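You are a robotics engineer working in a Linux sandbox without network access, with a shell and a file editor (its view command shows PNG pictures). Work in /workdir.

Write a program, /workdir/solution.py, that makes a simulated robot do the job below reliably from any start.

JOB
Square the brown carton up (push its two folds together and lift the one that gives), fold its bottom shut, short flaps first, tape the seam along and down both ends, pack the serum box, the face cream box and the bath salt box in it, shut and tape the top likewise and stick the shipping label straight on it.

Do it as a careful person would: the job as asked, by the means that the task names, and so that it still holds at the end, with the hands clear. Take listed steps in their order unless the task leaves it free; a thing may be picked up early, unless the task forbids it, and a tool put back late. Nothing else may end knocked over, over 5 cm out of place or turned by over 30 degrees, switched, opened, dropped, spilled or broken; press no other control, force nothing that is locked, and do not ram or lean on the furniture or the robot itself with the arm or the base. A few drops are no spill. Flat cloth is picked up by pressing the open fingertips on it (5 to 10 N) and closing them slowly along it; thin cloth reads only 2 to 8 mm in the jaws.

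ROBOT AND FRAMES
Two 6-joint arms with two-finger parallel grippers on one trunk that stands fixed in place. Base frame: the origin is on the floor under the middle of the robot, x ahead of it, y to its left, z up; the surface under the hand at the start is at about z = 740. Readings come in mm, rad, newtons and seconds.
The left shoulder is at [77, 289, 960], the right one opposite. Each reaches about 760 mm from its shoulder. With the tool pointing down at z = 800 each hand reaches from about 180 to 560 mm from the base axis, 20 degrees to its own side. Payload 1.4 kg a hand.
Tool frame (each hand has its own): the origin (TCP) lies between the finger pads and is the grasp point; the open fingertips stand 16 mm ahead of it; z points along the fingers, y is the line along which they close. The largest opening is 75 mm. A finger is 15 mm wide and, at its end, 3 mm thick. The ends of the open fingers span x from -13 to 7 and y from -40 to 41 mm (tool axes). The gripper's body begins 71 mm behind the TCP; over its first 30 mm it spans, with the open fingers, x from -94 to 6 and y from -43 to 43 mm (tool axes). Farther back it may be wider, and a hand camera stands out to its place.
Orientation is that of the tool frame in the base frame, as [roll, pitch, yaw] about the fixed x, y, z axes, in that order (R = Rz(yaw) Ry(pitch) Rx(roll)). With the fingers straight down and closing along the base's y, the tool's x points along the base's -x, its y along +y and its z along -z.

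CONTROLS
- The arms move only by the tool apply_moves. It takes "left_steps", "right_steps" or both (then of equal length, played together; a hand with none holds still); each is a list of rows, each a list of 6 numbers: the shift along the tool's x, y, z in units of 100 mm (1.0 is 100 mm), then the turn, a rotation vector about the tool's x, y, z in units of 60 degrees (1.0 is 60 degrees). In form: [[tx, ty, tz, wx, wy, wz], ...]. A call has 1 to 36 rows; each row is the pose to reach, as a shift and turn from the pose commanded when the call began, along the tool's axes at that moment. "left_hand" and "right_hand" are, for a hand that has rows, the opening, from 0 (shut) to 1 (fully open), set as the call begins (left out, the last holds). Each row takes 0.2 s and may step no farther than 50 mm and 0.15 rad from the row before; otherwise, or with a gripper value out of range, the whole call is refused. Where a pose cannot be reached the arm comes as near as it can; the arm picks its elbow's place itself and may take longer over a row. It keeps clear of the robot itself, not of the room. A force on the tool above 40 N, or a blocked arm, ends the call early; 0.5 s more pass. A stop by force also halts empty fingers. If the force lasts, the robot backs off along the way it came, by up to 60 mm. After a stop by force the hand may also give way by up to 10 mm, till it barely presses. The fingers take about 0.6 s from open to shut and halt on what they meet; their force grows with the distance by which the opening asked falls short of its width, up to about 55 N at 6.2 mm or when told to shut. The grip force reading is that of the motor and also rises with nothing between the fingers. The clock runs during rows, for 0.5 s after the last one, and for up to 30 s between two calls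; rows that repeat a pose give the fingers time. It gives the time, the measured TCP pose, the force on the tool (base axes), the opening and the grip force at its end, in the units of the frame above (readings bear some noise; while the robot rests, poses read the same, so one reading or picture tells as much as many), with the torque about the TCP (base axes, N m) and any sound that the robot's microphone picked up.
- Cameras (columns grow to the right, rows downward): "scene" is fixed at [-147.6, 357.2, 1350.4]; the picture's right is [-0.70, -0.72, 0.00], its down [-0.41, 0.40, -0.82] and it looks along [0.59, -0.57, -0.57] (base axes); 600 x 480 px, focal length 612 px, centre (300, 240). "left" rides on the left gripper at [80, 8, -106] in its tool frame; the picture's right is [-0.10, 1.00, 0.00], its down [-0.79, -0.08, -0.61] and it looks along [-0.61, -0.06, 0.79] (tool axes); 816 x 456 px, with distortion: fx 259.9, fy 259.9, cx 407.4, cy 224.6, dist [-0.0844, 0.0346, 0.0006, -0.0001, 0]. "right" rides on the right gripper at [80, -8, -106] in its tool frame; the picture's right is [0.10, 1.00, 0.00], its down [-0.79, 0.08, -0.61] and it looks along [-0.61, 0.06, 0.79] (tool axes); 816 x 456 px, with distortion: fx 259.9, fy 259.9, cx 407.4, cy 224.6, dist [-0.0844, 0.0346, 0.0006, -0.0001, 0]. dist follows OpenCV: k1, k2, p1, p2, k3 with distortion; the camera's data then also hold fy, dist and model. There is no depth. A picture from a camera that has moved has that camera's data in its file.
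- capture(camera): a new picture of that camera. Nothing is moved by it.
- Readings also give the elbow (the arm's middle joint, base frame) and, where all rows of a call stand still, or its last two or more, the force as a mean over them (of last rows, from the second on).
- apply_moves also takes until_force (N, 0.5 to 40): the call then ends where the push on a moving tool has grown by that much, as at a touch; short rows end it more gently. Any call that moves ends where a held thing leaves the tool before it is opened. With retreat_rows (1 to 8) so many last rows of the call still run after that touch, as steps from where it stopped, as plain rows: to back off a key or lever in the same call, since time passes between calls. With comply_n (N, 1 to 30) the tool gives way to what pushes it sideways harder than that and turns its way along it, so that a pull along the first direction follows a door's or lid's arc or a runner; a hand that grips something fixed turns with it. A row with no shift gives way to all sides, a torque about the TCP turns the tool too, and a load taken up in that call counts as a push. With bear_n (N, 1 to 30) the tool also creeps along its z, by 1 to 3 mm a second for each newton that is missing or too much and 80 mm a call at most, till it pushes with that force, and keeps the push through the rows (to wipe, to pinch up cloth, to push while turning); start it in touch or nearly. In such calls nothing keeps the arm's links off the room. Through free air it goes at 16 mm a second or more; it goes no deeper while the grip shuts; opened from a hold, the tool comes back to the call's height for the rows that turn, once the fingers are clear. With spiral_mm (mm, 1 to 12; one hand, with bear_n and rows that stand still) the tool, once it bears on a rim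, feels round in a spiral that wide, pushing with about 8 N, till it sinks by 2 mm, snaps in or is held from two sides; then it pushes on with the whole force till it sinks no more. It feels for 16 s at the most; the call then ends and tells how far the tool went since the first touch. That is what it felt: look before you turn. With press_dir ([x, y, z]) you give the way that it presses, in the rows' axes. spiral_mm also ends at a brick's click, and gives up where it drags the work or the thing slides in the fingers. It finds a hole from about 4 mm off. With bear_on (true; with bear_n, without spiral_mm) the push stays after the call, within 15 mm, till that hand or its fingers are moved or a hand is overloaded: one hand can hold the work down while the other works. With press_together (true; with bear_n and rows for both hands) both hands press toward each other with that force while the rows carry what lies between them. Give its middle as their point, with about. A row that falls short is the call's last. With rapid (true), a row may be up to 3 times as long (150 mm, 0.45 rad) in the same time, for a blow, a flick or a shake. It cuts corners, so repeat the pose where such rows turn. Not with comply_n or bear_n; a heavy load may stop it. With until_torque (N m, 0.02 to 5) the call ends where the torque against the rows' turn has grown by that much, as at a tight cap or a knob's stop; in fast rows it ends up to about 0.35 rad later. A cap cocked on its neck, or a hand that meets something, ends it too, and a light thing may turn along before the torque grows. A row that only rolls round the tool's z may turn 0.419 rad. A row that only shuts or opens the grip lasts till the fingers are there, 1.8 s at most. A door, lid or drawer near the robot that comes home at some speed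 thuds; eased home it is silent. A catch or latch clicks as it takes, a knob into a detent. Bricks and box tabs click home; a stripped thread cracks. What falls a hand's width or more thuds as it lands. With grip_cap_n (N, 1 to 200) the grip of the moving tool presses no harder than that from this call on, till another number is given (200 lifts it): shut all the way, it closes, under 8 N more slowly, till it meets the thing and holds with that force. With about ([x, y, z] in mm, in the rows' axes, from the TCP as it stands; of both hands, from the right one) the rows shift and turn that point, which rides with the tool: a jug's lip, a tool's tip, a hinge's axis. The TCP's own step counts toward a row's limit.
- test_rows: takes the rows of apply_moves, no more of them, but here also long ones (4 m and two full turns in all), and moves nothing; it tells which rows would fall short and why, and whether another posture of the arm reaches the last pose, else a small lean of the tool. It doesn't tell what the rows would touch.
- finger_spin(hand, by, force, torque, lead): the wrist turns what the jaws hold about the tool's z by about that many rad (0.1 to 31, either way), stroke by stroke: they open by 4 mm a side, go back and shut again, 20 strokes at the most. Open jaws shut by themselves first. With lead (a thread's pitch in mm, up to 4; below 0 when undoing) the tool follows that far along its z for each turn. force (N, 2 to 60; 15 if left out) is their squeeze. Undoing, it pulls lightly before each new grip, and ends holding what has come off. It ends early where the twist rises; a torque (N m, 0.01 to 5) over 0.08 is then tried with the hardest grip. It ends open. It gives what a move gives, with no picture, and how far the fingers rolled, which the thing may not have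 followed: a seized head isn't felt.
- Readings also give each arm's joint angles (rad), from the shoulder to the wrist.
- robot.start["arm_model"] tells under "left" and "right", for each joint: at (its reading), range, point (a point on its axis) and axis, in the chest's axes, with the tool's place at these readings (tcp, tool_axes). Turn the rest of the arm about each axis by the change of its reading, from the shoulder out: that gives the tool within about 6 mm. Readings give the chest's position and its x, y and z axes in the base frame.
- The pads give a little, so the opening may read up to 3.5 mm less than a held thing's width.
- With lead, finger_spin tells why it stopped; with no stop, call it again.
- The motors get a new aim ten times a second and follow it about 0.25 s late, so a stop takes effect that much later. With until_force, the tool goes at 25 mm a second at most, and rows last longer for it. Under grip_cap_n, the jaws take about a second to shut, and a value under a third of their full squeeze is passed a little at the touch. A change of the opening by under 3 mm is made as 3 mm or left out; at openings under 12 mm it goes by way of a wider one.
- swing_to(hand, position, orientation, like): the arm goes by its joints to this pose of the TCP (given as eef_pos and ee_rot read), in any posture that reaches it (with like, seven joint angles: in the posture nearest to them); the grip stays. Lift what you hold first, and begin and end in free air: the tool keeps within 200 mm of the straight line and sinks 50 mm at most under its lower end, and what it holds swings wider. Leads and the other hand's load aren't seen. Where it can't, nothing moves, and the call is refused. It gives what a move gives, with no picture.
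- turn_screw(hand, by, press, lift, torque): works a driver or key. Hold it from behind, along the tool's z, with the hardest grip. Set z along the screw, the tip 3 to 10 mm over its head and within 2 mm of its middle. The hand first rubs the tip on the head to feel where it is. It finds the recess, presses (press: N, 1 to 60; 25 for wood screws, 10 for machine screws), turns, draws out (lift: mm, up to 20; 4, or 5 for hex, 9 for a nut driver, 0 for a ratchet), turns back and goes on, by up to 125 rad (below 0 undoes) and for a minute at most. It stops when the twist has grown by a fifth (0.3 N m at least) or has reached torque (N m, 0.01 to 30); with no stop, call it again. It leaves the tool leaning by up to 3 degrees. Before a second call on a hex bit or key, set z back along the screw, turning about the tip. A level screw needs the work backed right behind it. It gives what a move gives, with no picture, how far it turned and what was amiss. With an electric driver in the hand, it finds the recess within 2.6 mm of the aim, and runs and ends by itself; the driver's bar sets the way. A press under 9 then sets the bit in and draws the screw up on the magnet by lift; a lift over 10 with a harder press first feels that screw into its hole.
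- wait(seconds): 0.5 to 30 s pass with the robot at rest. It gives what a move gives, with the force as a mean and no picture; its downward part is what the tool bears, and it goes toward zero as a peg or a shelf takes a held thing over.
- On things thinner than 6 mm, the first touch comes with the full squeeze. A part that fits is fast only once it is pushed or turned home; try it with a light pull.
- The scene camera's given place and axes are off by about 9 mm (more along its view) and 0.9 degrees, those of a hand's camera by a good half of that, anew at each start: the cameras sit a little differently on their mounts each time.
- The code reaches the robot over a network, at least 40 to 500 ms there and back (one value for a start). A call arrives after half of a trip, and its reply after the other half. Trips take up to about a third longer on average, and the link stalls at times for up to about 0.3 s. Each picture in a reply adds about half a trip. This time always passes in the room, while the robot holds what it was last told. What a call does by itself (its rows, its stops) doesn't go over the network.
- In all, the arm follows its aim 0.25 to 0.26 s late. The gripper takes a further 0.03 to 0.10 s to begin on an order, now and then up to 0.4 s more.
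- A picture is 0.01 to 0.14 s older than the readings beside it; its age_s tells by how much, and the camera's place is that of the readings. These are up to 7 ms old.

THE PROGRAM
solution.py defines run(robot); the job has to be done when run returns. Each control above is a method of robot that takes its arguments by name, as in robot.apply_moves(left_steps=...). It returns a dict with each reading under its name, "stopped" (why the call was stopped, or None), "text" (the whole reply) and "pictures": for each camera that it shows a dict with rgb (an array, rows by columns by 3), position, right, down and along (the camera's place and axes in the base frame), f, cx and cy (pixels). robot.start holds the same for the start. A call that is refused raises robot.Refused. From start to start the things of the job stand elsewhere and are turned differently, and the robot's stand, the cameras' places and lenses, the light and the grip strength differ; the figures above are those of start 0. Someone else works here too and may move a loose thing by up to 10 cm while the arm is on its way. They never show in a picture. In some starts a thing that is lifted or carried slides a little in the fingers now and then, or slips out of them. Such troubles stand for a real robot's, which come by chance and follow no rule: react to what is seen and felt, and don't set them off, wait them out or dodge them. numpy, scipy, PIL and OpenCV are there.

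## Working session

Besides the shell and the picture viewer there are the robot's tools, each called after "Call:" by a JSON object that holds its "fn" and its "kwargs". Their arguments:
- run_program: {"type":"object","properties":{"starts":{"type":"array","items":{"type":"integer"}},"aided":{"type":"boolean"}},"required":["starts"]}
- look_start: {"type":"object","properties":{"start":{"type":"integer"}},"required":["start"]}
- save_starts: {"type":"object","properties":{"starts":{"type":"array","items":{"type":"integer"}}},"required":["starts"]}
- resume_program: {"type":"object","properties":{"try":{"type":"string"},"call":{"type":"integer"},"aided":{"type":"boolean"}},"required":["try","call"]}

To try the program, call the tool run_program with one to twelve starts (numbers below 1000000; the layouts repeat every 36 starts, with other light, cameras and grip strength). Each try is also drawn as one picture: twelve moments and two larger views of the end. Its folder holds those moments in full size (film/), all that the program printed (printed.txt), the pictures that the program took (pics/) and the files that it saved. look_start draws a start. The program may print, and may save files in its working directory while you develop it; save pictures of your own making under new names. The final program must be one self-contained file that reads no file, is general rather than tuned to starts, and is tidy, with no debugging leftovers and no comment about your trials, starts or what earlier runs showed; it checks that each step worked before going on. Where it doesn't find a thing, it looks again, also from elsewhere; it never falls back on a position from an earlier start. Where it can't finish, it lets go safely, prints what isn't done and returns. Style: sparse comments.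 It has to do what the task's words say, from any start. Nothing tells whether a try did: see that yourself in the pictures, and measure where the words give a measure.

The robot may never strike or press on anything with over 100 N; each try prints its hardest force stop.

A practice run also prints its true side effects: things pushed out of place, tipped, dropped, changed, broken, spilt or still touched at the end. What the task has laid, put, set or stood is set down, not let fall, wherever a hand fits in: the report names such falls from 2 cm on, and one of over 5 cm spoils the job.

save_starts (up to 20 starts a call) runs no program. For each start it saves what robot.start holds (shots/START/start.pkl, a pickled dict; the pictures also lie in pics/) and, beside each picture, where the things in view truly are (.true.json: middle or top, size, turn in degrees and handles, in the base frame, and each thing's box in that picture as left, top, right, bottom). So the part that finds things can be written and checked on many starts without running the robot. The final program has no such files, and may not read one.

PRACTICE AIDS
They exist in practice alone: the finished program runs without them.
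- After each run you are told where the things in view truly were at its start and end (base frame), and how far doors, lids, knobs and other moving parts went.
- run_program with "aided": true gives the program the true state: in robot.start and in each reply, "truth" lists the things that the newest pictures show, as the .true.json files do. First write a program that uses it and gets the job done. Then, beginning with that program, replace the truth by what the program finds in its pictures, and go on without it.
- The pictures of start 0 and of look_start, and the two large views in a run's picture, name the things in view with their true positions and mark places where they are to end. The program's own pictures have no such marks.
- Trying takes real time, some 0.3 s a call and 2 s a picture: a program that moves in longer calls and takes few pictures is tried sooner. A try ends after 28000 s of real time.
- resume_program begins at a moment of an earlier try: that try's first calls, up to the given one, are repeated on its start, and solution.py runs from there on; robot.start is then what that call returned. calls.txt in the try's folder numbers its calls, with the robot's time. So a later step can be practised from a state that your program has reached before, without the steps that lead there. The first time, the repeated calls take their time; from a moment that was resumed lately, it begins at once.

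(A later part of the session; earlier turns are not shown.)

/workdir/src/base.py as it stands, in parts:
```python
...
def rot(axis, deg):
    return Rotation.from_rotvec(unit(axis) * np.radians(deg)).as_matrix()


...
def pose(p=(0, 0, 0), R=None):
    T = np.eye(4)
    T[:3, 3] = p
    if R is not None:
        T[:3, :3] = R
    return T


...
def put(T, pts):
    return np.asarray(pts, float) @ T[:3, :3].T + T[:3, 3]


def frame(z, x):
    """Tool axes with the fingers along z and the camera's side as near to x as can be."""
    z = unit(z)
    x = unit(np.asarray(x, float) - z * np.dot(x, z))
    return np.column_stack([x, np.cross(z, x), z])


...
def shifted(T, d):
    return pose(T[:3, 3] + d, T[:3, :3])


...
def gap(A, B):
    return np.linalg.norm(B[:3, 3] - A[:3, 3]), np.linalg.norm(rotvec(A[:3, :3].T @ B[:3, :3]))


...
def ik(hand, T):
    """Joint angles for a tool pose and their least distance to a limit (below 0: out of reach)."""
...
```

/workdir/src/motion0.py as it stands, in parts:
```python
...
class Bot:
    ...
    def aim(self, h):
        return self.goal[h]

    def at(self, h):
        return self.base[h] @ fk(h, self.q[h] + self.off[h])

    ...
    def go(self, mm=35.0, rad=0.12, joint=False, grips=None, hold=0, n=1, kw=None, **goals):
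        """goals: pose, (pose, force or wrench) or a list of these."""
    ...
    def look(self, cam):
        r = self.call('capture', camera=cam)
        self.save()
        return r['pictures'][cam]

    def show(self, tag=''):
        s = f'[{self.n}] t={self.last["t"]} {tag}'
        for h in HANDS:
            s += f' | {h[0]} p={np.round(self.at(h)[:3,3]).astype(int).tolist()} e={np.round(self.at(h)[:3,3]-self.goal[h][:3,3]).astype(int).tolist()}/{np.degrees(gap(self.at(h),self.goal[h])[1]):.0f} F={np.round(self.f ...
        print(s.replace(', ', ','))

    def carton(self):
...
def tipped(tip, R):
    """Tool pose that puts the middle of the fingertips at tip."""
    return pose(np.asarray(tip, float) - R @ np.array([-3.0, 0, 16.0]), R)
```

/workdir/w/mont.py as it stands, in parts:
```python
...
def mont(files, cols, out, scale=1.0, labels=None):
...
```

```bash
cd /workdir; cat src/base.py src/cam0.py src/motion0.py; cat w/cal19.py w/last.sh w/mont.py
```

```text
import numpy as np
import cv2
from scipy.spatial.transform import Rotation

HANDS = ("left", "right")
SIDE = {"left": 1.0, "right": -1.0}
X, Y, Z = np.eye(3)
Q_LO = np.array([-2.583, -1.536, 0.035, -1.536, 0.035, -2.059])
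Q_HI = np.array([3.019, 2.059, 3.054, 1.536, 3.107, 2.059])
UPPER, FORE, FORE_BEND = 264.0, float(np.hypot(245.0, 60.0)), float(np.arctan2(60.0, 245.0))
WRIST, HAND_LEN, HAND_OFF = 74.0, 166.3, 44.0


def unit(v):
    v = np.asarray(v, float)
    return v / np.linalg.norm(v)


def rot(axis, deg):
    return Rotation.from_rotvec(unit(axis) * np.radians(deg)).as_matrix()


def rotvec(R):
    return Rotation.from_matrix(R).as_rotvec()


def pose(p=(0, 0, 0), R=None):
    T = np.eye(4)
    T[:3, 3] = p
    if R is not None:
        T[:3, :3] = R
    return T


def inv(T):
    return pose(-T[:3, :3].T @ T[:3, 3], T[:3, :3].T)


def put(T, pts):
    return np.asarray(pts, float) @ T[:3, :3].T + T[:3, 3]


def frame(z, x):
    """Tool axes with the fingers along z and the camera's side as near to x as can be."""
    z = unit(z)
    x = unit(np.asarray(x, float) - z * np.dot(x, z))
    return np.column_stack([x, np.cross(z, x), z])


def heading(deg):
    return np.array([np.cos(np.radians(deg)), np.sin(np.radians(deg)), 0.0])


def shifted(T, d):
    return pose(T[:3, 3] + d, T[:3, :3])


def turned(T, point, axis, deg):
    R = rot(axis, deg)
    return pose(point + R @ (T[:3, 3] - point), R @ T[:3, :3])


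def blend(A, B, s):
    R = A[:3, :3] @ Rotation.from_rotvec(s * rotvec(A[:3, :3].T @ B[:3, :3])).as_matrix()
    return pose(A[:3, 3] + s * (B[:3, 3] - A[:3, 3]), R)


def gap(A, B):
    return np.linalg.norm(B[:3, 3] - A[:3, 3]), np.linalg.norm(rotvec(A[:3, :3].T @ B[:3, :3]))


def links(hand, q):
    """Points on the six joint axes, the axes, and the tool's pose."""
    s = SIDE[hand]
    yaw = -s * q[0]
    e, n = np.array([np.cos(yaw), np.sin(yaw), 0.0]), np.array([-np.sin(yaw), np.cos(yaw), 0.0])
    root = np.array([60.0, 300.0 * s, 960.0])
    a2, a3, a4 = q[1], q[1] + q[2] - FORE_BEND, q[1] + q[2] + q[3]
    shoulder = root + 20.0 * e
    elbow = shoulder + UPPER * (np.sin(a2) * e + np.cos(a2) * Z)
    wrist = elbow + FORE * (np.sin(a3) * e + np.cos(a3) * Z)
    d = np.sin(a4) * e + np.cos(a4) * Z
    k = np.cross(d, n)
    centre = wrist + WRIST * d
    b = s * (q[4] - np.pi / 2)
    z, y0 = np.cos(b) * d + np.sin(b) * n, np.cos(b) * n - np.sin(b) * d
    x0 = np.cross(y0, z)
    c = -s * q[5]
    x = np.cos(c) * x0 + np.sin(c) * y0
    T = pose(centre + HAND_LEN * z + HAND_OFF * x, np.column_stack([x, np.cross(z, x), z]))
    return np.array([root, shoulder, elbow, wrist, centre, centre]), np.array([-s * Z, n, n, n, s * k, -s * z]), T


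def fk(hand, q):
    return links(hand, q)[2]


def ik(hand, T):
    """Joint angles for a tool pose and their least distance to a limit (below 0: out of reach)."""
    s = SIDE[hand]
    x, z = T[:3, 0], T[:3, 2]
    v = T[:3, 3] - HAND_LEN * z - HAND_OFF * x - np.array([60.0, 300.0 * s, 960.0])
    yaw = np.arctan2(v[1], v[0])
    e, n = np.array([np.cos(yaw), np.sin(yaw), 0.0]), np.array([-np.sin(yaw), np.cos(yaw), 0.0])
    b = np.arcsin(np.clip(z @ n, -1, 1))
    a4 = np.arctan2(z @ e, z[2]) % (2 * np.pi)
    d = np.sin(a4) * e + np.cos(a4) * Z
    r, h = v @ e - 20.0 - WRIST * np.sin(a4), v[2] - WRIST * np.cos(a4)
    reach = np.hypot(r, h)
    bend = np.arccos(np.clip((reach ** 2 - UPPER ** 2 - FORE ** 2) / (2 * UPPER * FORE), -1, 1))
    a2 = np.arctan2(r, h) - np.arctan2(FORE * np.sin(bend), UPPER + FORE * np.cos(bend))
    y0 = np.cos(b) * n - np.sin(b) * d
    c = np.arctan2(x @ y0, x @ np.cross(y0, z))
    q3 = bend + FORE_BEND
    q = np.array([-s * yaw, a2, q3, a4 - a2 - q3, np.pi / 2 + s * b, -s * c])
    room = min(np.min(q - Q_LO), np.min(Q_HI - q), (UPPER + FORE - 4.0 - reach) / 100.0)
    return q, room
from base import *
FOCAL, CX, CY = 259.9, 407.4, 224.6
DIST = np.array([-0.0844, 0.0346, 0.0006, -0.0001, 0.0])
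K = np.array([[FOCAL, 0, CX], [0, FOCAL, CY], [0, 0, 1.0]])

def mount(hand):
    s = SIDE[hand]
    z = unit([-0.6092, -0.0597 * s, 0.7908]); x = unit([-0.0975 * s, 0.9952, 0.0])
    x = unit(x - z * (x @ z))
    return pose([79.5, 7.7 * s, -106.0], np.column_stack([x, np.cross(z, x), z]))

def cam_pose(p):
    R = np.column_stack([p['right'], p['down'], p['along']])
    u, _, v = np.linalg.svd(R)
    return pose(p['position'], u @ v)

def distort(n):
    x, y = n[..., 0], n[..., 1]
    r2 = np.minimum(x * x + y * y, 9.0)
    k = 1 + DIST[0] * r2 + DIST[1] * r2 * r2
    return np.stack([(x * k + 2 * DIST[2] * x * y + DIST[3] * (r2 + 2 * x * x)) * FOCAL + CX, (y * k + DIST[2] * (r2 + 2 * y * y) + 2 * DIST[3] * x * y) * FOCAL + CY], -1)

def project(C, P):
    v = (np.asarray(P, float) - C[:3, 3]) @ C[:3, :3]
    z = np.maximum(v[..., 2:], 1e-3)
    return distort(v[..., :2] / z)

def undist(uv):
    uv = np.asarray(uv, float).reshape(-1, 1, 2)
    return cv2.undistortPointsIter(uv, K, DIST, None, None, (3, 30, 1e-7)).reshape(-1, 2)

def rays(C, uv):
    n = undist(uv)
    return np.c_[n, np.ones(len(n))] @ C[:3, :3].T

def on_plane(C, uv, z):
    d = rays(C, uv)
    return C[:3, 3] + d * ((z - C[2, 3]) / d[:, 2:])

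def ortho(img, C, z, x0, x1, y0, y1, res=1.0):
    """Top view: up is +x, left is +y."""
    xs, ys = np.arange(x1, x0, -res), np.arange(y1, y0, -res)
    P = np.stack([*np.meshgrid(xs, ys, indexing='ij'), np.full((len(xs), len(ys)), z)], -1)
    uv = project(C, P).astype(np.float32)
    return cv2.remap(img, uv[..., 0], uv[..., 1], cv2.INTER_CUBIC)
from base import *
import pickle, os, sys
sys.path.insert(0,'/workdir/w')


def line(A, B, mm=30.0, rad=0.12):
    d, a = gap(A, B)
    n = max(1, int(np.ceil(max(d / mm, a / rad))))
    return [blend(A, B, (i + 1) / n) for i in range(n)]


STIFF = np.array([80.0, 80, 80, 10, 10, 10])
FRICTION = np.array([.005, .012, .011, .010, .008, .007])
KEEP = ('cmd', 'n', 'mem', 'goal', 'load', 'play', 'qgoal', 'trim')


class Bot:
    def __init__(self, robot, state=None):
        import cal19
        self.robot = robot
        self.base, self.off, self.mnt = cal19.BASE, cal19.OFF, cal19.MNT
        self.log = []
        self.n = 0
        self.mem = {}
        self.truth = {t['name']: t for t in robot.start.get('truth', [])}
        if state:
            s = pickle.load(open(state, 'rb'))
            self.note(s['last'])
            self.cmd = s['cmd']
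        else:
            s = {}
            self.note(robot.start)
            self.cmd = {h: self.read[h].copy() for h in HANDS}
        self.goal = {h: self.true(h, self.cmd[h]) for h in HANDS}
        self.qgoal = dict(self.q)
        self.load, self.play, self.trim = ({h: np.zeros(6) for h in HANDS} for _ in range(3))
        self.__dict__.update({k: s[k] for k in KEEP if k in s})

    def true(self, h, T):
        return self.base[h] @ fk(h, ik(h, T)[0] + self.off[h])

    def joints(self, h, T):
        q, room = ik(h, inv(self.base[h]) @ T)
        return q - self.off[h], room

    def raw(self, h, T):
        return fk(h, self.joints(h, T)[0])

    def aim(self, h):
        return self.goal[h]

    def at(self, h):
        return self.base[h] @ fk(h, self.q[h] + self.off[h])

    def note(self, r):
        if 'left_eef_pos' in r:
            self.last = r
            self.read = {h: pose(r[h + '_eef_pos'], Rotation.from_euler('xyz', r[h + '_ee_rot']).as_matrix()) for h in HANDS}
            self.q = {h: np.delete(r[h + '_joint angles'], 2) for h in HANDS}
            self.force = {h: np.array(r.get(h + '_mean force', r[h + '_contact_force']), float) for h in HANDS}
            self.opening = {h: r[h + '_opening'] for h in HANDS}
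        if r.get('truth'):
            self.truth = {t['name']: t for t in r['truth']}

    def save(self):
        pickle.dump(dict({k: getattr(self, k) for k in KEEP}, last={k: v for k, v in self.last.items() if k != 'pictures'}), open(f'state{self.n}.pkl', 'wb'))
        pickle.dump(self.log[-1], open(f'log{self.n}.pkl', 'wb'))

    def call(self, name, **kw):
        r = getattr(self.robot, name)(**kw)
        self.n += 1
        self.note(r)
        self.log.append(dict(n=self.n, name=name, kw=kw, r=r, cmd=dict(self.cmd), q=dict(self.q)))
        return r

    def raw_rows(self, h, steps):
        out, A = [], self.cmd[h]
        for T, W in steps:
            q = self.joints(h, T)[0]
            self.play[h] = np.clip(self.play[h] + 1.5 * (q - self.qgoal[h]), -FRICTION, FRICTION)
            self.qgoal[h] = q
            P, ax, _ = links(h, q)
            tau = np.cross(ax, (T[:3, 3] - P) / 1000) @ W[:3] + ax @ W[3:]
            out.append(fk(h, np.clip(q + self.play[h] + self.trim[h] + tau / STIFF, Q_LO + .01, Q_HI - .01)))
        return out

    def rows(self, paths, grips=None, hold=0, **kw):
        grips = dict(grips or {})
        for h in grips:
            paths.setdefault(h, [(self.goal[h], self.load[h])])
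        for h, p in paths.items():
            self.goal[h], self.load[h] = p[-1]
        n = max(len(p) for p in paths.values()) + hold
        raw = {h: [self.cmd[h]] + self.raw_rows(h, p + [p[-1]] * (n - len(p))) for h, p in paths.items()}
        paths = {h: [] for h in raw}
        for i in range(n):
            k = max(len(line(p[i], p[i + 1], 49.0, 0.148)) for p in raw.values())
            for h, p in raw.items():
                paths[h] += [blend(p[i], p[i + 1], (j + 1) / k) for j in range(k)]
        n = max(len(p) for p in paths.values())
        for i in range(0, n, 36):
            args = dict(kw)
            for h, p in paths.items():
                D = [inv(self.cmd[h]) @ T for T in p[i:i + 36]]
                args[h + '_steps'] = [[*map(float, T[:3, 3] / 100), *map(float, rotvec(T[:3, :3]) / (np.pi / 3))] for T in D]
                if h in grips and i == 0:
                    args[h + '_hand'] = float(grips[h])
            r = self.call('apply_moves', **args)
            short = 'out of reach' in r['text']
            for h, p in paths.items():
                self.cmd[h] = p[min(i + 35, n - 1)]
                if r['stopped'] or short or 'bear_n' in kw:
                    self.cmd[h], self.goal[h], self.load[h] = self.read[h].copy(), self.at(h), np.zeros(6)
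            extra = [l for l in r['text'].split('\n') if not l.startswith(('left_', 'right_', 'chest', 't:')) and 'allow a turn' not in l]
            if r['stopped'] or extra:
                print('   #', self.n, r['stopped'], extra)
            self.save()
            if r['stopped'] or short:
                break
        return r

    def joint_line(self, h, A, B, mm=45.0, rad=0.14):
        qa, qb = self.joints(h, A)[0] + self.off[h], self.joints(h, B)[0] + self.off[h]
        n = 1
        while True:
            P = [self.base[h] @ fk(h, qa + (qb - qa) * i / n) for i in range(n + 1)]
            g = np.array([gap(a, b) for a, b in zip(P, P[1:])]).max(0)
            if g[0] <= mm and g[1] <= rad:
                return P[1:]
            n += 1

    def go(self, mm=35.0, rad=0.12, joint=False, grips=None, hold=0, n=1, kw=None, **goals):
        """goals: pose, (pose, force or wrench) or a list of these."""
        paths = {}
        for h, G in goals.items():
            G = G if isinstance(G, list) else [G]
            A, W0, P = self.goal[h], self.load[h], []
            for B in G:
                B, W = B if isinstance(B, tuple) else (B, np.zeros(6))
                W = np.r_[W, np.zeros(6 - len(W))]
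                L = self.joint_line(h, A, B) if joint else line(A, B, mm, rad)
                if len(L) < n:
                    L = [blend(A, B, (i + 1) / n) for i in range(n)]
                P += [(T, W0 + (W - W0) * (i + 1) / len(L)) for i, T in enumerate(L)]
                A, W0 = B, W
            k = int(np.argmin([self.joints(h, T)[1] for T, _ in P]))
            q, room = self.joints(h, P[k][0])
            if room < 0:
                print('   ! out of reach', h, k, round(room, 3), np.round(q, 2))
            paths[h] = P
        return self.rows(paths, grips, hold, **(kw or {}))

    def wrench(self, h):
        """Force the hand exerts, by the joints' lag."""
        P, ax, T = links(h, self.q[h])
        tau = (ik(h, self.cmd[h])[0] - self.q[h] - self.play[h])
        Jv = np.cross(ax, (T[:3, 3] - P) / 1000)
        return np.linalg.lstsq(Jv / STIFF[:, None], tau, rcond=None)[0]

    def look(self, cam):
        r = self.call('capture', camera=cam)
        self.save()
        return r['pictures'][cam]

    def show(self, tag=''):
        s = f'[{self.n}] t={self.last["t"]} {tag}'
        for h in HANDS:
            s += f' | {h[0]} p={np.round(self.at(h)[:3,3]).astype(int).tolist()} e={np.round(self.at(h)[:3,3]-self.goal[h][:3,3]).astype(int).tolist()}/{np.degrees(gap(self.at(h),self.goal[h])[1]):.0f} F={np.round(self.force[h]).astype(int).tolist()} W={np.round(self.wrench(h)).astype(int).tolist()} o={self.opening[h]}'
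        print(s.replace(', ', ','))

    def carton(self):
        s = ''
        for k, t in sorted(self.truth.items()):
            if 'now' in t:
                s += ''.join(w[0] for w in k.split()[2:]) + f"={t['now']:.0f} "
            elif k in ('brown carton', 'red tape gun'):
                s += f"{k.split()[-1]} {t['centre']} yaw {t['yaw']} tilt {t['tilt']} "
        print('    ', s)


def tool(p, az, tilt=0.0, roll=0.0):
    """Fingers tilted from straight down toward the heading az; the camera on the side away from az."""
    e = heading(az)
    z = np.sin(np.radians(tilt)) * e - np.cos(np.radians(tilt)) * Z
    x = -np.cos(np.radians(tilt)) * e - np.sin(np.radians(tilt)) * Z
    return pose(p, frame(z, x) @ rot(Z, roll))


def tipped(tip, R):
    """Tool pose that puts the middle of the fingertips at tip."""
    return pose(np.asarray(tip, float) - R @ np.array([-3.0, 0, 16.0]), R)
import sys; sys.path.insert(0,'/workdir/src'); sys.path.insert(0,'/workdir/w')
from cam0 import *
import pickle
def vec(x): return pose(x[:3],Rotation.from_rotvec(np.radians(x[3:6])).as_matrix())
_x={h:pickle.load(open(f'/workdir/w/fit_{h}.pkl','rb')) for h in HANDS}
OFF={h:np.radians(_x[h][:6]) for h in HANDS}
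MNT={h:mount(h)@vec(_x[h][6:12]) for h in HANDS}
BASE={h:pose([60,300*SIDE[h],890])@vec(_x[h][24:30]*[1,1,1,1,1,0])@inv(pose([60,300*SIDE[h],890])) for h in HANDS}
def toolq(h,q): return BASE[h]@fk(h,q+OFF[h])
def camq(h,q): return toolq(h,q)@MNT[h]
def grid(o,x0,x1,y0,y1,res,step=20):
    for x in range(int(np.ceil(x0/step))*step,x1,step):
        r=int((x1-x)/res); cv2.line(o,(0,r),(8,r),(255,0,0)); cv2.putText(o,str(x),(10,r+4),0,0.4,(255,0,0))
        for y in range(int(np.ceil(y0/step))*step,y1,step): cv2.circle(o,(int((y1-y)/res),r),1,(0,255,0),-1)
    for y in range(int(np.ceil(y0/step))*step,y1,step):
        c=int((y1-y)/res); cv2.line(o,(c,0),(c,8),(255,0,0)); cv2.putText(o,str(y),(c-8,20),0,0.4,(255,0,0))
    return o
if __name__=='__main__':
    from mont import mont
    V,pairs=pickle.load(open('/workdir/w/sfm.pkl','rb'))
    G=pose([435,-466,0],rot(Z,4)); ims=[]
    for i,z in((22,794),(26,794),(27,794),(26,742)):
        v=V[i];C=inv(G)@camq(v['h'],v['q'])
        o=ortho(v['img'][...,::-1],C,z,-170,170,-80,80,0.35)
        ims.append(grid((255*(o/255.)**0.7).astype(np.uint8),-170,170,-80,80,.35))
    mont(ims,4,'/workdir/w/b.png')
#!/bin/bash
# montage of the newest run's pictures: last.sh cols scale [count] [pattern]
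d=$(ls -d /workdir/runs/* | tail -1); echo $d
python3 /workdir/w/mont.py /workdir/w/a.png $1 $2 $(ls $d/pics/*${4}.png | grep -v '/000_' | tail -${3:-12})
import sys, numpy as np, cv2
def mont(files, cols, out, scale=1.0, labels=None):
    ims=[cv2.imread(f) if isinstance(f,str) else f for f in files]
    ims=[cv2.resize(i,None,fx=scale,fy=scale,interpolation=cv2.INTER_AREA if scale<1 else cv2.INTER_CUBIC) for i in ims]
    h=max(i.shape[0] for i in ims); w=max(i.shape[1] for i in ims)
    rows=(len(ims)+cols-1)//cols
    M=np.zeros((rows*h,cols*w,3),np.uint8)
    for k,i in enumerate(ims):
        r,c=divmod(k,cols); M[r*h:r*h+i.shape[0],c*w:c*w+i.shape[1]]=i
        if labels: cv2.putText(M,str(labels[k]),(c*w+4,r*h+18),0,0.6,(0,255,0),2)
    cv2.imwrite(out,M)
if __name__=='__main__':
    out=sys.argv[1]; cols=int(sys.argv[2]); sc=float(sys.argv[3]); fs=sys.argv[4:]
    mont(fs,cols,out,sc,[f.split('/')[-1].split('.')[0] for f in fs])
```

View /workdir/start0/pics/000_scene.png

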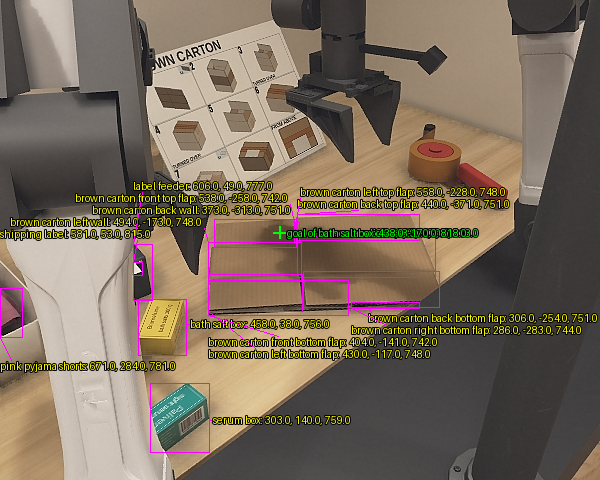

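```bash
cd /workdir; cat runs/009_start19/printed.txt; cat shots/19/pics/000_scene.true.json | head -150; ls runs/009_start19 runs/009_start19/pics
```

```text
[11] t=17.6  | l p=[332,150,904] e=[2,0,4]/1 F=[0,0,1] W=[0,0,-2] o=0.0 | r p=[381,-486,830] e=[0,1,-2]/0 F=[3,-1,1] W=[0,0,1] o=44.4
[12] t=19.4 at | l p=[332,149,904] e=[2,-1,4]/1 F=[1,0,0] W=[0,0,-2] o=0.0 | r p=[381,-487,762] e=[-1,0,0]/0 F=[1,0,3] W=[0,0,0] o=44.4
[13] t=21.1 shut | l p=[332,149,904] e=[2,-1,4]/1 F=[0,1,1] W=[0,0,-2] o=0.0 | r p=[380,-486,762] e=[-1,1,0]/0 F=[1,0,3] W=[0,0,0] o=21.7
[14] t=22.9 up | l p=[332,149,904] e=[2,-1,4]/1 F=[0,1,1] W=[0,0,-2] o=0.0 | r p=[366,-480,812] e=[-15,7,-10]/4 F=[0,1,-7] W=[1,0,3] o=21.7
[-0.12, 0.21, -0.05] [ 0.00304713 -0.01089306 -0.01788998 -0.03332706 -0.01034929  0.00367112]
     carton [380.0, -130.0, 742.0] yaw -75.0 tilt 0 bbf=0 btf=0 bw=178 lbf=0 ltf=0 lw=2 rbf=-0 rw=2 gun [420.0, -459.0, 816.0] yaw 4.0 tilt 4 
[17] t=26.5 down | l p=[332,149,904] e=[2,-1,4]/1 F=[1,0,0] W=[0,0,-2] o=0.0 | r p=[378,-599,761] e=[-3,-2,-1]/0 F=[1,0,1] W=[0,0,0] o=21.7
[20] t=31.6  | l p=[341,1,813] e=[-1,1,-1]/0 F=[2,0,2] W=[0,0,0] o=0.0 | r p=[451,-409,816] e=[0,-2,2]/0 F=[-8,3,1] W=[0,0,-1] o=0.0
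[21] t=33.2 down | l p=[339,-3,758] e=[-3,-1,3]/0 F=[0,1,4] W=[0,-1,-2] o=0.0 | r p=[447,-407,754] e=[-3,-2,-1]/0 F=[0,-2,5] W=[0,0,-1] o=0.0
[22] t=34.7 touch | l p=[348,-18,760] e=[2,-4,5]/1 F=[-4,5,1] W=[1,-3,-2] o=0.0 | r p=[444,-390,754] e=[-3,2,0]/1 F=[4,-5,1] W=[0,2,-1] o=0.0
[23] t=36.1 10 | l p=[348,-20,760] e=[2,-6,6]/1 F=[-8,13,6] W=[3,-10,-3] o=0.0 | r p=[445,-387,755] e=[-2,5,1]/1 F=[8,-12,-1] W=[-3,8,-1] o=0.0
[24] t=37.6 15 | l p=[348,-21,760] e=[2,-6,6]/1 F=[-7,16,4] W=[4,-14,-2] o=0.0 | r p=[445,-385,755] e=[-2,7,0]/1 F=[3,-13,-1] W=[-4,13,0] o=0.0
[25] t=39.0 20 | l p=[349,-23,762] e=[3,-8,8]/2 F=[-7,20,3] W=[5,-19,-2] o=0.0 | r p=[446,-383,756] e=[-1,9,2]/2 F=[0,-16,0] W=[-5,17,-1] o=0.0
[26] t=40.7 25 | l p=[349,-24,763] e=[3,-9,8]/2 F=[-5,22,5] W=[6,-24,-2] o=0.0 | r p=[445,-382,755] e=[-2,9,1]/2 F=[6,-21,1] W=[-7,22,0] o=0.0
[27] t=42.1 30 | l p=[350,-25,764] e=[4,-11,9]/2 F=[-11,28,5] W=[7,-28,-2] o=0.0 | r p=[444,-379,755] e=[-3,12,0]/2 F=[4,-26,1] W=[-7,26,-1] o=0.0
     carton [381.0, -132.0, 742.0] yaw -75.0 tilt 0 bbf=0 btf=0 bw=178 fbf=0 ftf=0 lbf=0 ltf=0 lw=2 rbf=-0 rw=2 
{"time_s": 0.0, "things": [{"name": "brown carton", "centre": [385.0, -148.0, 742.0], "size": [220.0, 101.0, 4.0], "yaw": -75.0, "tilt": 0, "foot_top_z": [740.0, 743.0]}, {"name": "serum box", "centre": [257.0, 189.0, 759.0], "size": [110.0, 38.0, 38.0], "yaw": 96.0, "tilt": 0, "foot_top_z": [740.0, 778.0]}, {"name": "brown carton inside", "top": [342.0, -159.0, 818.0], "size": [208.0, 138.0], "yaw": -75.0}, {"name": "face cream box", "centre": [382.0, 232.0, 760.0], "size": [56.0, 56.0, 41.0], "yaw": -85.0, "tilt": 0, "foot_top_z": [740.0, 781.0], "box": [62, 122, 100, 170]}, {"name": "bath salt box", "centre": [360.0, 64.0, 756.0], "size": [85.0, 50.0, 32.0], "yaw": 33.0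, "tilt": 0, "foot_top_z": [740.0, 772.0], "box": [95, 177, 148, 233]}, {"name": "shipping label", "centre": [539.0, 130.0, 815.0], "size": [76.0, 114.0, 0.0], "yaw": -88.0, "tilt": 0, "foot_top_z": [814.0, 816.0], "box": [212, 95, 218, 103]}, {"name": "brown carton left bottom flap", "centre": [294.0, -136.0, 748.0], "handles": [[271.0, -167.0, 749.0]], "moves": "turns", "axis": [0.26, -0.96, 0.03], "pivot": [330.0, -126.0, 748.0], "now": 0.0, "shut_open": [90.0, 0.0], "box": [111, 268, 224, 346]}, {"name": "brown carton front bottom flap", "centre": [299.0, -171.0, 742.0], "handles": [[261.0, -145.0, 742.0]], "moves": "turns", "axis": [-0.26, 0.96, 0.0], "pivot": [336.0, -161.0, 742.0], "now": 0.0, "shut_open": [90.0, 0.0], "box": [110, 306, 237, 375]}, {"name": "brown carton left wall", "centre": [375.0, -114.0, 748.0], "moves": "turns", "axis": [-0.96, -0.26, 0.0], "pivot": [395.0, -186.0, 749.0], "now": 2.0, "shut_open": [90.0, 0.0], "box": [142, 225, 260, 306]}, {"name": "brown carton left top flap", "centre": [457.0, -91.0, 748.0], "handles": [[486.0, -83.0, 748.0]], "moves": "turns", "axis": [-0.26, 0.96, -0.03], "pivot": [420.0, -101.0, 748.0], "now": 0.0, "shut_open": [90.0, 0.0], "box": [181, 195, 284, 259]}, {"name": "brown carton back bottom flap", "centre": [339.0, -316.0, 751.0], "handles": [[319.0, -358.0, 751.0]], "moves": "turns", "axis": [0.26, -0.96, 0.0], "pivot": [376.0, -306.0, 751.0], "now": 0.0, "shut_open": [90.0, 0.0], "box": [195, 309, 362, 423]}, {"name": "brown carton front top flap", "centre": [470.0, -124.0, 742.0], "handles": [[499.0, -116.0, 742.0]], "moves": "turns", "axis": [0.26, -0.96, 0.0], "pivot": [434.0, -134.0, 742.0], "now": 0.0, "shut_open": [90.0, 0.0], "box": [211, 196, 286, 259]}, {"name": "brown carton back wall", "centre":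 [424.0, -292.0, 751.0], "moves": "turns", "axis": [-0.96, -0.26, 0.0], "pivot": [454.0, -398.0, 749.0], "now": 178.0, "shut_open": [90.0, 0.0], "box": [223, 258, 396, 377]}, {"name": "brown carton right bottom flap", "centre": [352.0, -348.0, 744.0], "handles": [[317.0, -333.0, 744.0]], "moves": "turns", "axis": [-0.26, 0.96, -0.03], "pivot": [389.0, -338.0, 744.0], "now": -0.0, "shut_open": [90.0, 0.0], "box": [337, 377, 362, 421]}, {"name": "brown carton back top flap", "centre": [510.0, -269.0, 751.0], "handles": [[539.0, -261.0, 751.0]], "moves": "turns", "axis": [-0.26, 0.96, 0.0], "pivot": [473.0, -279.0, 751.0], "now": 0.0, "shut_open": [90.0, 0.0], "box": [264, 225, 415, 317]}, {"name": "red tape gun", "centre": [435.0, -466.0, 769.0], "size": [307.0, 125.0, 58.0], "yaw": 4.0, "tilt": 0, "foot_top_z": [740.0, 798.0], "handles": [[343.0, -490.0, 769.0]], "box": [344, 311, 518, 480]}]}runs/009_start19:
calls.txt
film
film.png
log11.pkl
log12.pkl
log13.pkl
log14.pkl
log15.pkl
log16.pkl
log17.pkl
log18.pkl
log19.pkl
log20.pkl
log21.pkl
log22.pkl
log23.pkl
log24.pkl
log25.pkl
log26.pkl
log27.pkl
log28.pkl
pics
printed.txt
solution.py
state11.pkl
state12.pkl
state13.pkl
state14.pkl
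state15.pkl
state16.pkl
state17.pkl
state18.pkl
state19.pkl
state20.pkl
state21.pkl
state22.pkl
state23.pkl
state24.pkl
state25.pkl
state26.pkl
state27.pkl
state28.pkl

runs/009_start19/pics:
014_right.json
014_right.png
020_right.json
020_right.png
021_scene.json
021_scene.png
036_scene.json
036_scene.png
```

```bash
cd /workdir; cat > solution.py <<'E'
import sys; sys.path.insert(0,'/workdir/src')
from motion0 import *
def run(robot):
    b=Bot(robot,'/workdir/runs/009_start19/state20.pkl')
    F=pose([380,-130,740],rot(Z,-75)); u=F[:3,0]; v=F[:3,1]
    a=np.radians(20); c=np.radians(0)
    RL=frame(-Z*np.cos(a)+u*np.sin(a),-v); RR=frame(-Z*np.cos(c)-u*np.sin(c),-v)
    L=lambda a,z:tipped(put(F,[a,0,z]),RL)
    R=lambda a,z:tipped(put(F,[a,0,z]),RR)
    b.go(left=[L(-128,20),(L(-125,0),-6*Z)],right=[R(278,20),(R(275,0),-2*Z)],mm=20,hold=1); b.show('down')
    b.go(left=(L(-112,0),6*u-6*Z),right=(R(264,2),-6*u),n=4); b.show('touch')
    b.look('left'); b.look('right')
    for f in(12,18,24,30,35):
        b.go(left=(L(-112,0),f*u-6*Z),right=(R(264,3),-f*u+1*Z),n=3); b.show(f)
        if np.linalg.norm(b.at('left')[:3,3]-b.at('right')[:3,3])<360: break
    b.look('left'); b.look('right'); b.carton()
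E
```

```text
(no output)
```

Call:
{"fn": "resume_program", "kwargs": {"try": "009_start19", "call": 20, "aided": true}}

```text
start 19: the program ran to its end; ended at 47 s after 11 calls; force stops 0; side effects: carton is still touched; carton back is still touched; picture: runs/010_start19/film.png
truly, at the start (base frame, mm): brown carton middle [385.0, -148.0, 742.0], turned -75.0 degrees; serum box middle [257.0, 189.0, 759.0], turned 96.0 degrees; brown carton inside top [342.0, -159.0, 818.0], turned -75.0 degrees; face cream box middle [382.0, 232.0, 760.0], turned -85.0 degrees; bath salt box middle [360.0, 64.0, 756.0], turned 33.0 degrees; shipping label middle [539.0, 130.0, 815.0], turned -88.0 degrees; brown carton left bottom flap middle [294.0, -136.0, 748.0], turned to 0.0 degrees (shut 90.0, open 0.0); brown carton front bottom flap middle [299.0, -171.0, 742.0], turned to 0.0 degrees (shut 90.0, open 0.0); brown carton left wall middle [375.0, -114.0, 748.0], turned to 2.0 degrees (shut 90.0, open 0.0); brown carton left top flap middle [457.0, -91.0, 748.0], turned to 0.0 degrees (shut 90.0, open 0.0); brown carton back bottom flap middle [339.0, -316.0, 751.0], turned to 0.0 degrees (shut 90.0, open 0.0); brown carton front top flap middle [470.0, -124.0, 742.0], turned to 0.0 degrees (shut 90.0, open 0.0); brown carton back wall middle [424.0, -292.0, 751.0], turned to 178.0 degrees (shut 90.0, open 0.0); brown carton right bottom flap middle [352.0, -348.0, 744.0], turned to -0.0 degrees (shut 90.0, open 0.0); brown carton back top flap middle [510.0, -269.0, 751.0], turned to 0.0 degrees (shut 90.0, open 0.0); red tape gun middle [435.0, -466.0, 769.0], turned 4.0 degrees
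truly, at the end (base frame, mm): brown carton middle [381.0, -116.0, 742.0], turned -76.0 degrees; serum box middle [257.0, 189.0, 759.0], turned 96.0 degrees; brown carton inside top [338.0, -127.0, 819.0], turned -76.0 degrees; face cream box middle [382.0, 232.0, 760.0], turned -85.0 degrees; bath salt box middle [360.0, 64.0, 756.0], turned 32.0 degrees; shipping label middle [539.0, 130.0, 815.0], turned -88.0 degrees; brown carton right wall middle [426.0, -296.0, 744.0], turned to 2.0 degrees (shut 90.0, open 0.0); brown carton left wall middle [373.0, -82.0, 748.0], turned to 2.0 degrees (shut 90.0, open 0.0); brown carton left bottom flap middle [291.0, -102.0, 748.0], turned to -0.2 degrees (shut 90.0, open 0.0); brown carton back wall middle [417.0, -262.0, 751.0], turned to 178.0 degrees (shut 90.0, open 0.0); brown carton right bottom flap middle [343.0, -316.0, 745.0], turned to 0.4 degrees (shut 90.0, open 0.0); brown carton left top flap middle [455.0, -62.0, 748.0], turned to 0.0 degrees (shut 90.0, open 0.0); brown carton back top flap middle [504.0, -240.0, 751.0], turned to 0.0 degrees (shut 90.0, open 0.0); brown carton front bottom flap middle [295.0, -137.0, 742.0], turned to 0.7 degrees (shut 90.0, open 0.0); brown carton back bottom flap middle [331.0, -283.0, 751.0], turned to -0.0 degrees (shut 90.0, open 0.0); red tape gun middle [433.0, -577.0, 769.0], turned 4.0 degrees
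truly, parts that move: brown carton left bottom flap turns from 90 (shut) to 0 (open) degrees: 0 at the start, -0.2 to 0 on the way, -0.2 at the end; brown carton front bottom flap turns from 90 (shut) to 0 (open) degrees: 0 at the start, 0 to 0.7 on the way, 0.7 at the end; brown carton left wall turns from 90 (shut) to 0 (open) degrees: 2 at the start, 2 to 2 on the way, 2 at the end; brown carton left top flap turns from 90 (shut) to 0 (open) degrees: 0 at the start, 0 to 0 on the way, 0 at the end; brown carton back bottom flap turns from 90 (shut) to 0 (open) degrees: 0 at the start, 0 to 0 on the way, -0 at the end; brown carton front top flap turns from 90 (shut) to 0 (open) degrees: 0 at the start, 0 to 0.1 on the way, 0.1 at the end; brown carton back wall turns from 90 (shut) to 0 (open) degrees: 178 at the start, 178 to 178 on the way, 178 at the end; brown carton right bottom flap turns from 90 (shut) to 0 (open) degrees: -0 at the start, -0 to 0.4 on the way, 0.4 at the end
[21] t=34.0 down | l p=[338,3,754] e=[-5,8,-1]/2 F=[-4,5,8] W=[0,-2,-7] o=0.0 | r p=[446,-397,754] e=[-2,-1,-2]/0 F=[1,0,3] W=[0,0,-1] o=0.0
[22] t=35.7 touch | l p=[338,0,755] e=[-8,17,0]/4 F=[-6,13,11] W=[3,-11,-11] o=0.0 | r p=[439,-367,756] e=[-7,19,-2]/4 F=[3,-2,-2] W=[-1,2,0] o=0.0
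[25] t=38.5 12 | l p=[339,-2,757] e=[-7,15,2]/4 F=[-3,15,10] W=[4,-16,-11] o=0.0 | r p=[434,-361,757] e=[-12,25,-2]/5 F=[2,-7,0] W=[-2,7,1] o=0.0
[26] t=40.1 18 | l p=[340,-3,757] e=[-7,14,2]/4 F=[-3,19,13] W=[6,-22,-11] o=0.0 | r p=[434,-358,757] e=[-12,27,-2]/5 F=[4,-11,-2] W=[-4,12,1] o=0.0
[27] t=41.6 24 | l p=[340,-5,758] e=[-6,13,3]/4 F=[-7,27,13] W=[7,-27,-11] o=0.0 | r p=[433,-356,758] e=[-12,30,-1]/6 F=[4,-16,-1] W=[-6,17,1] o=0.0
   # 28 stopped in row 3 (left hand): the arm was blocked (hand on something outside); the commanded pose is now the measured one ['stops so far: 1', 'stopped in row 3 (left hand): the arm was blocked (hand on something outside); the commanded pose is now the measured one']
[28] t=43.2 30 | l p=[333,1,756] e=[0,0,0]/0 F=[-2,2,0] W=[0,0,1] o=0.0 | r p=[440,-362,758] e=[0,0,0]/0 F=[-1,0,1] W=[0,0,-1] o=0.0
   # 29 stopped in row 8 (left hand): the arm was blocked (hand on something outside); the commanded pose is now the measured one ['stops so far: 2', 'stopped in row 8 (left hand): the arm was blocked (hand on something outside); the commanded pose is now the measured one']
[29] t=46.0 35 | l p=[338,-4,756] e=[0,0,0]/0 F=[-1,3,-1] W=[0,2,2] o=0.0 | r p=[452,-370,765] e=[0,0,0]/0 F=[2,0,1] W=[0,1,-1] o=0.0
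     carton [381.0, -116.0, 742.0] yaw -76.0 tilt 0 bbf=-0 btf=0 bw=178 fbf=1 ftf=0 lbf=-0 ltf=0 lw=2 rbf=0 rw=2
```

```bash
cd /workdir; w/last.sh 2 1.0 4
```

```text
/workdir/runs/010_start19
```

View /workdir/w/a.png

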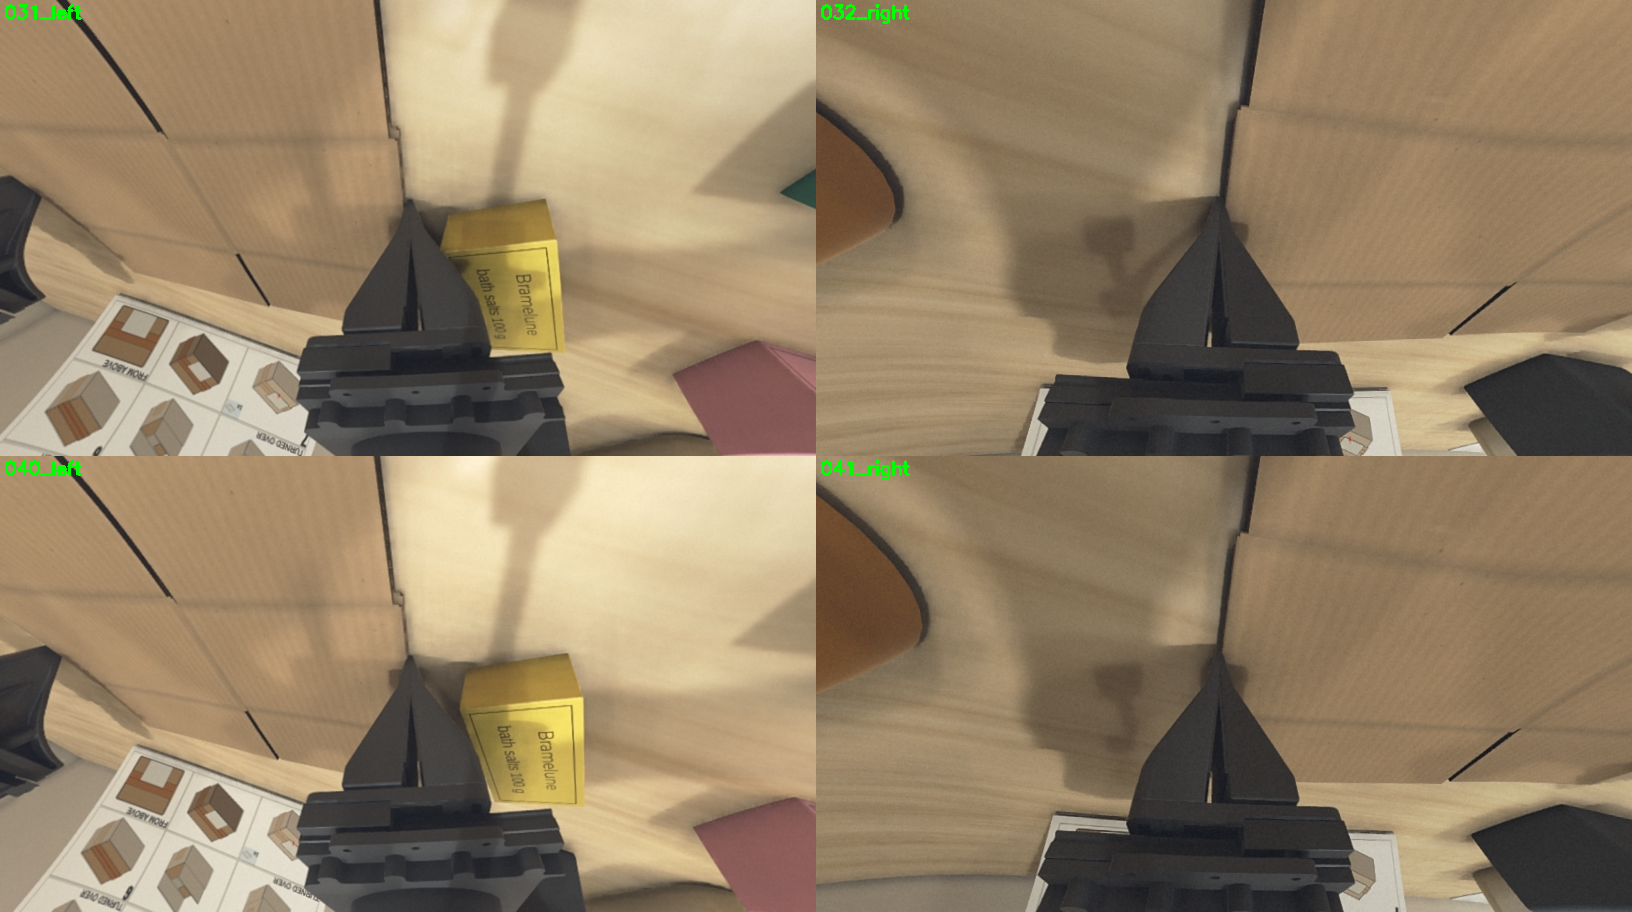

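```bash
cd /workdir; cat w/crop.py; python3 - <<'E'
import cv2,sys
sys.path.insert(0,'w')
from mont import mont
ims=[]
for f in ('031_left','032_right'):
    i=cv2.imread(f'runs/010_start19/pics/{f}.png')[100:260,340:480]
    i=cv2.resize(i,None,fx=5,fy=5,interpolation=cv2.INTER_CUBIC)
    ims.append((255*(i/255.)**.7).astype('uint8'))
mont(ims,2,'w/b.png')
E
```

```text
import sys,cv2,numpy as np
sys.path.insert(0,'/workdir/w')
from mont import mont
def crop(f,x0,y0,x1,y1,s,flip=False,gamma=1.0):
    im=cv2.imread(f)[y0:y1,x0:x1]
    im=cv2.resize(im,None,fx=s,fy=s,interpolation=cv2.INTER_CUBIC)
    if flip: im=im[::-1,::-1].copy()
    return (255*(im/255.)**gamma).astype(np.uint8)
```

View /workdir/w/b.png

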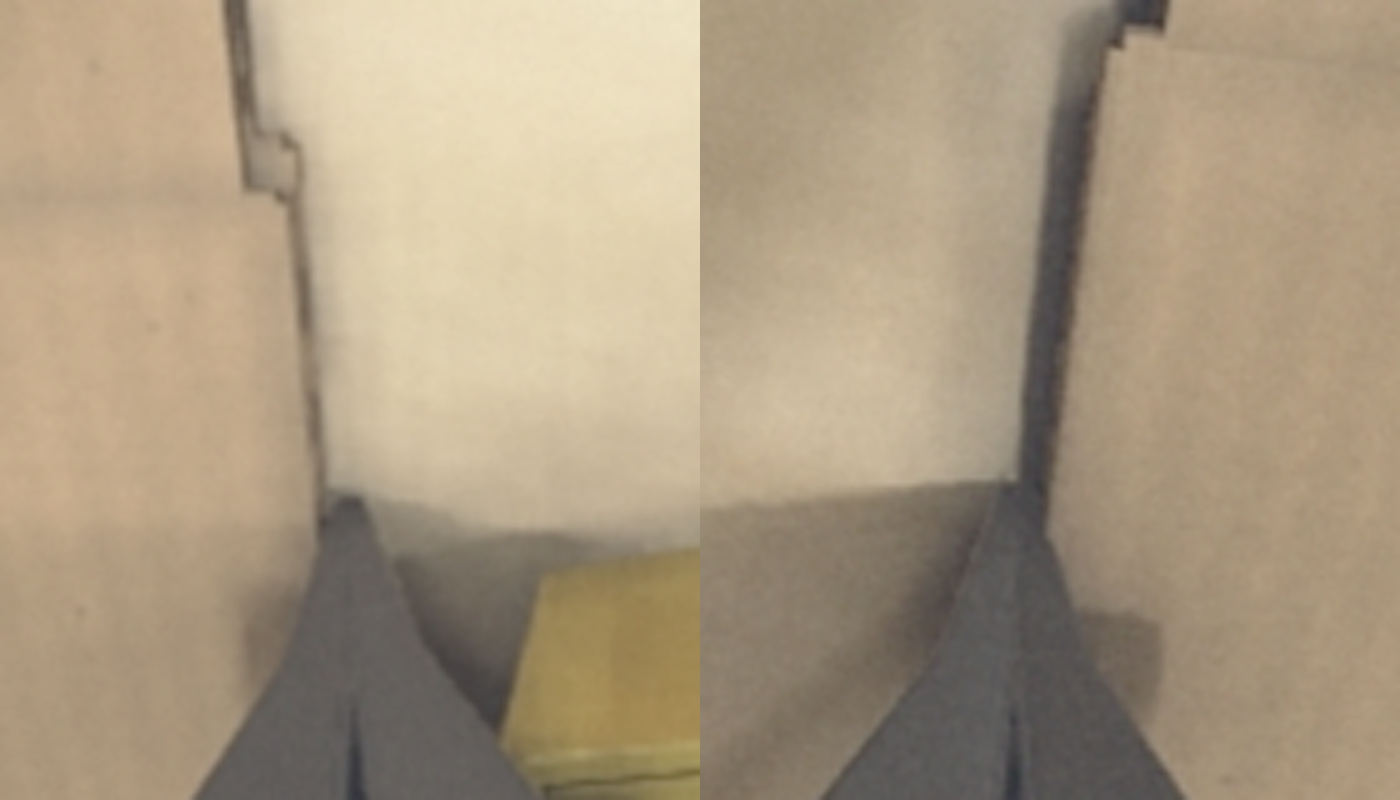

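```bash
cd /workdir; python3 - <<'E'
import sys,pickle; sys.path.insert(0,'src')
from motion0 import *
def show(run,n,h):
    l=pickle.load(open(f'runs/{run}/log{n}.pkl','rb')); s=pickle.load(open(f'runs/{run}/state{n-1}.pkl','rb'))
    r=s['last']; T0=pose(r[h+'_eef_pos'],Rotation.from_euler('xyz',r[h+'_ee_rot']).as_matrix()); q0=np.delete(r[h+'_joint angles'],2)
    for k,row in enumerate(l['kw'][h+'_steps']):
        T=s['cmd'][h]@pose(np.array(row[:3])*100,Rotation.from_rotvec(np.array(row[3:])*np.pi/3).as_matrix())
        print(run,n,h,k+1,np.round(gap(T0,T),2),np.round(ik(h,T)[0]-q0,2))
show('009_start19',27,'left'); show('009_start19',27,'right')
show('010_start19',28,'left'); show('010_start19',29,'left')
print(pickle.load(open('runs/010_start19/log28.pkl','rb'))['r']['text'])
E
```

```text
009_start19 27 left 1 [144.38   0.51] [ 0.06 -0.02 -0.1  -0.39 -0.13  0.09]
009_start19 27 left 2 [154.58   0.54] [ 0.07 -0.02 -0.11 -0.42 -0.14  0.09]
009_start19 27 left 3 [164.73   0.58] [ 0.07 -0.03 -0.11 -0.44 -0.15  0.1 ]
009_start19 27 right 1 [126.73   0.52] [ 0.11  0.03  0.06  0.3  -0.31  0.1 ]
009_start19 27 right 2 [131.72   0.53] [ 0.12  0.03  0.07  0.3  -0.33  0.1 ]
009_start19 27 right 3 [136.51   0.55] [ 0.13  0.04  0.07  0.3  -0.35  0.11]
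010_start19 28 left 1 [167.85   0.62] [ 0.08  0.   -0.1  -0.52 -0.17  0.11]
010_start19 28 left 2 [181.37   0.66] [ 0.08 -0.   -0.1  -0.56 -0.18  0.12]
010_start19 28 left 3 [194.81   0.71] [ 0.09 -0.   -0.11 -0.59 -0.2   0.13]
010_start19 29 left 1 [28.93  0.1 ] [ 0.01 -0.01 -0.01 -0.07 -0.03  0.01]
010_start19 29 left 2 [57.86  0.21] [ 0.02 -0.02 -0.03 -0.15 -0.06  0.03]
010_start19 29 left 3 [86.79  0.31] [ 0.03 -0.01 -0.05 -0.24 -0.09  0.05]
010_start19 29 left 4 [113.58   0.41] [ 0.04 -0.02 -0.06 -0.32 -0.12  0.06]
010_start19 29 left 5 [140.63   0.52] [ 0.05 -0.02 -0.07 -0.41 -0.16  0.08]
010_start19 29 left 6 [167.82   0.62] [ 0.06 -0.02 -0.09 -0.51 -0.19  0.11]
010_start19 29 left 7 [202.09   0.76] [ 0.08 -0.02 -0.1  -0.62 -0.23  0.13]
010_start19 29 left 8 [237.06   0.89] [ 0.09 -0.01 -0.13 -0.75 -0.27  0.16]
t: 43.2
left_eef_pos: [334.1, -0.5, 757.3]
left_ee_rot: [-2.89, -0.044, -2.845]
left_contact_force: [-1.6, 2.4, 0.0]
left_wrist_torque: [0.04, -0.02, -0.02]
left_opening: 0.0
left_gripper_force: 42.5
left_joint angles: [0.67, 0.724, 0.0, 1.819, 0.414, 1.395, 0.988]
left_elbow: [213.1, 179.0, 1157.9]
right_eef_pos: [444.0, -364.0, 758.1]
right_ee_rot: [3.142, 0.033, -2.822]
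right_contact_force: [-1.1, 0.0, 1.1]
right_wrist_torque: [-0.07, -0.06, 0.06]
right_opening: 0.0
right_gripper_force: 46.4
right_joint angles: [-0.122, 0.817, 0.0, 1.588, 0.707, 1.557, -0.442]
right_elbow: [270.9, -326.1, 1141.0]
left joints allow a turn about the tool's z of: [3.142, -1.047]
right joints allow a turn about the tool's z of: [2.618, -1.571]
chest position: [0.0, -0.0, 960.0]
chest axes: [[1.0, -0.0001, 0.0], [0.0001, 1.0, 0.0], [0.0, 0.0, 1.0]]
stops so far: 1
stopped in row 3 (left hand): the arm was blocked (hand on something outside); the commanded pose is now the measured one
```

```bash
cd /workdir; cat > solution.py <<'E'
import sys; sys.path.insert(0,'/workdir/src')
from motion0 import *
def run(robot):
    b=Bot(robot,'/workdir/runs/009_start19/state20.pkl')
    F=pose([380,-130,740],rot(Z,-75)); u=F[:3,0]; v=F[:3,1]
    a=np.radians(38); c=np.radians(0)
    RL=frame(-Z*np.cos(a)+u*np.sin(a),-v); RR=frame(-Z*np.cos(c)-u*np.sin(c),-v)
    L=lambda a,z:tipped(put(F,[a,0,z]),RL)
    R=lambda a,z:tipped(put(F,[a,0,z]),RR)
    b.go(left=[L(-125,20),(L(-118,0),-4*Z)],right=[R(278,20),(R(275,2),0*Z)],mm=20,hold=1); b.show('down')
    b.go(left=(L(-118,0),-4*Z),right=(R(255,2),-5*u),n=4); b.show('touch')
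    def here(h): return pose(b.at(h)[:3,3],b.aim(h)[:3,:3])
    l,r=here('left'),here('right')
    for f,z in((10,0),(10,10),(10,20),(15,20),(20,20),(20,30)):
        b.go(left=(l,f*u-4*Z),right=(shifted(r,z*Z),-f*u+(.5+f*z/370)*Z*(z>0)),n=2); b.show((f,z))
        if np.linalg.norm(b.at('left')[:3,3]-b.at('right')[:3,3])<350: break
    b.look('left'); b.look('scene'); b.carton()
E
```

```text
(no output)
```

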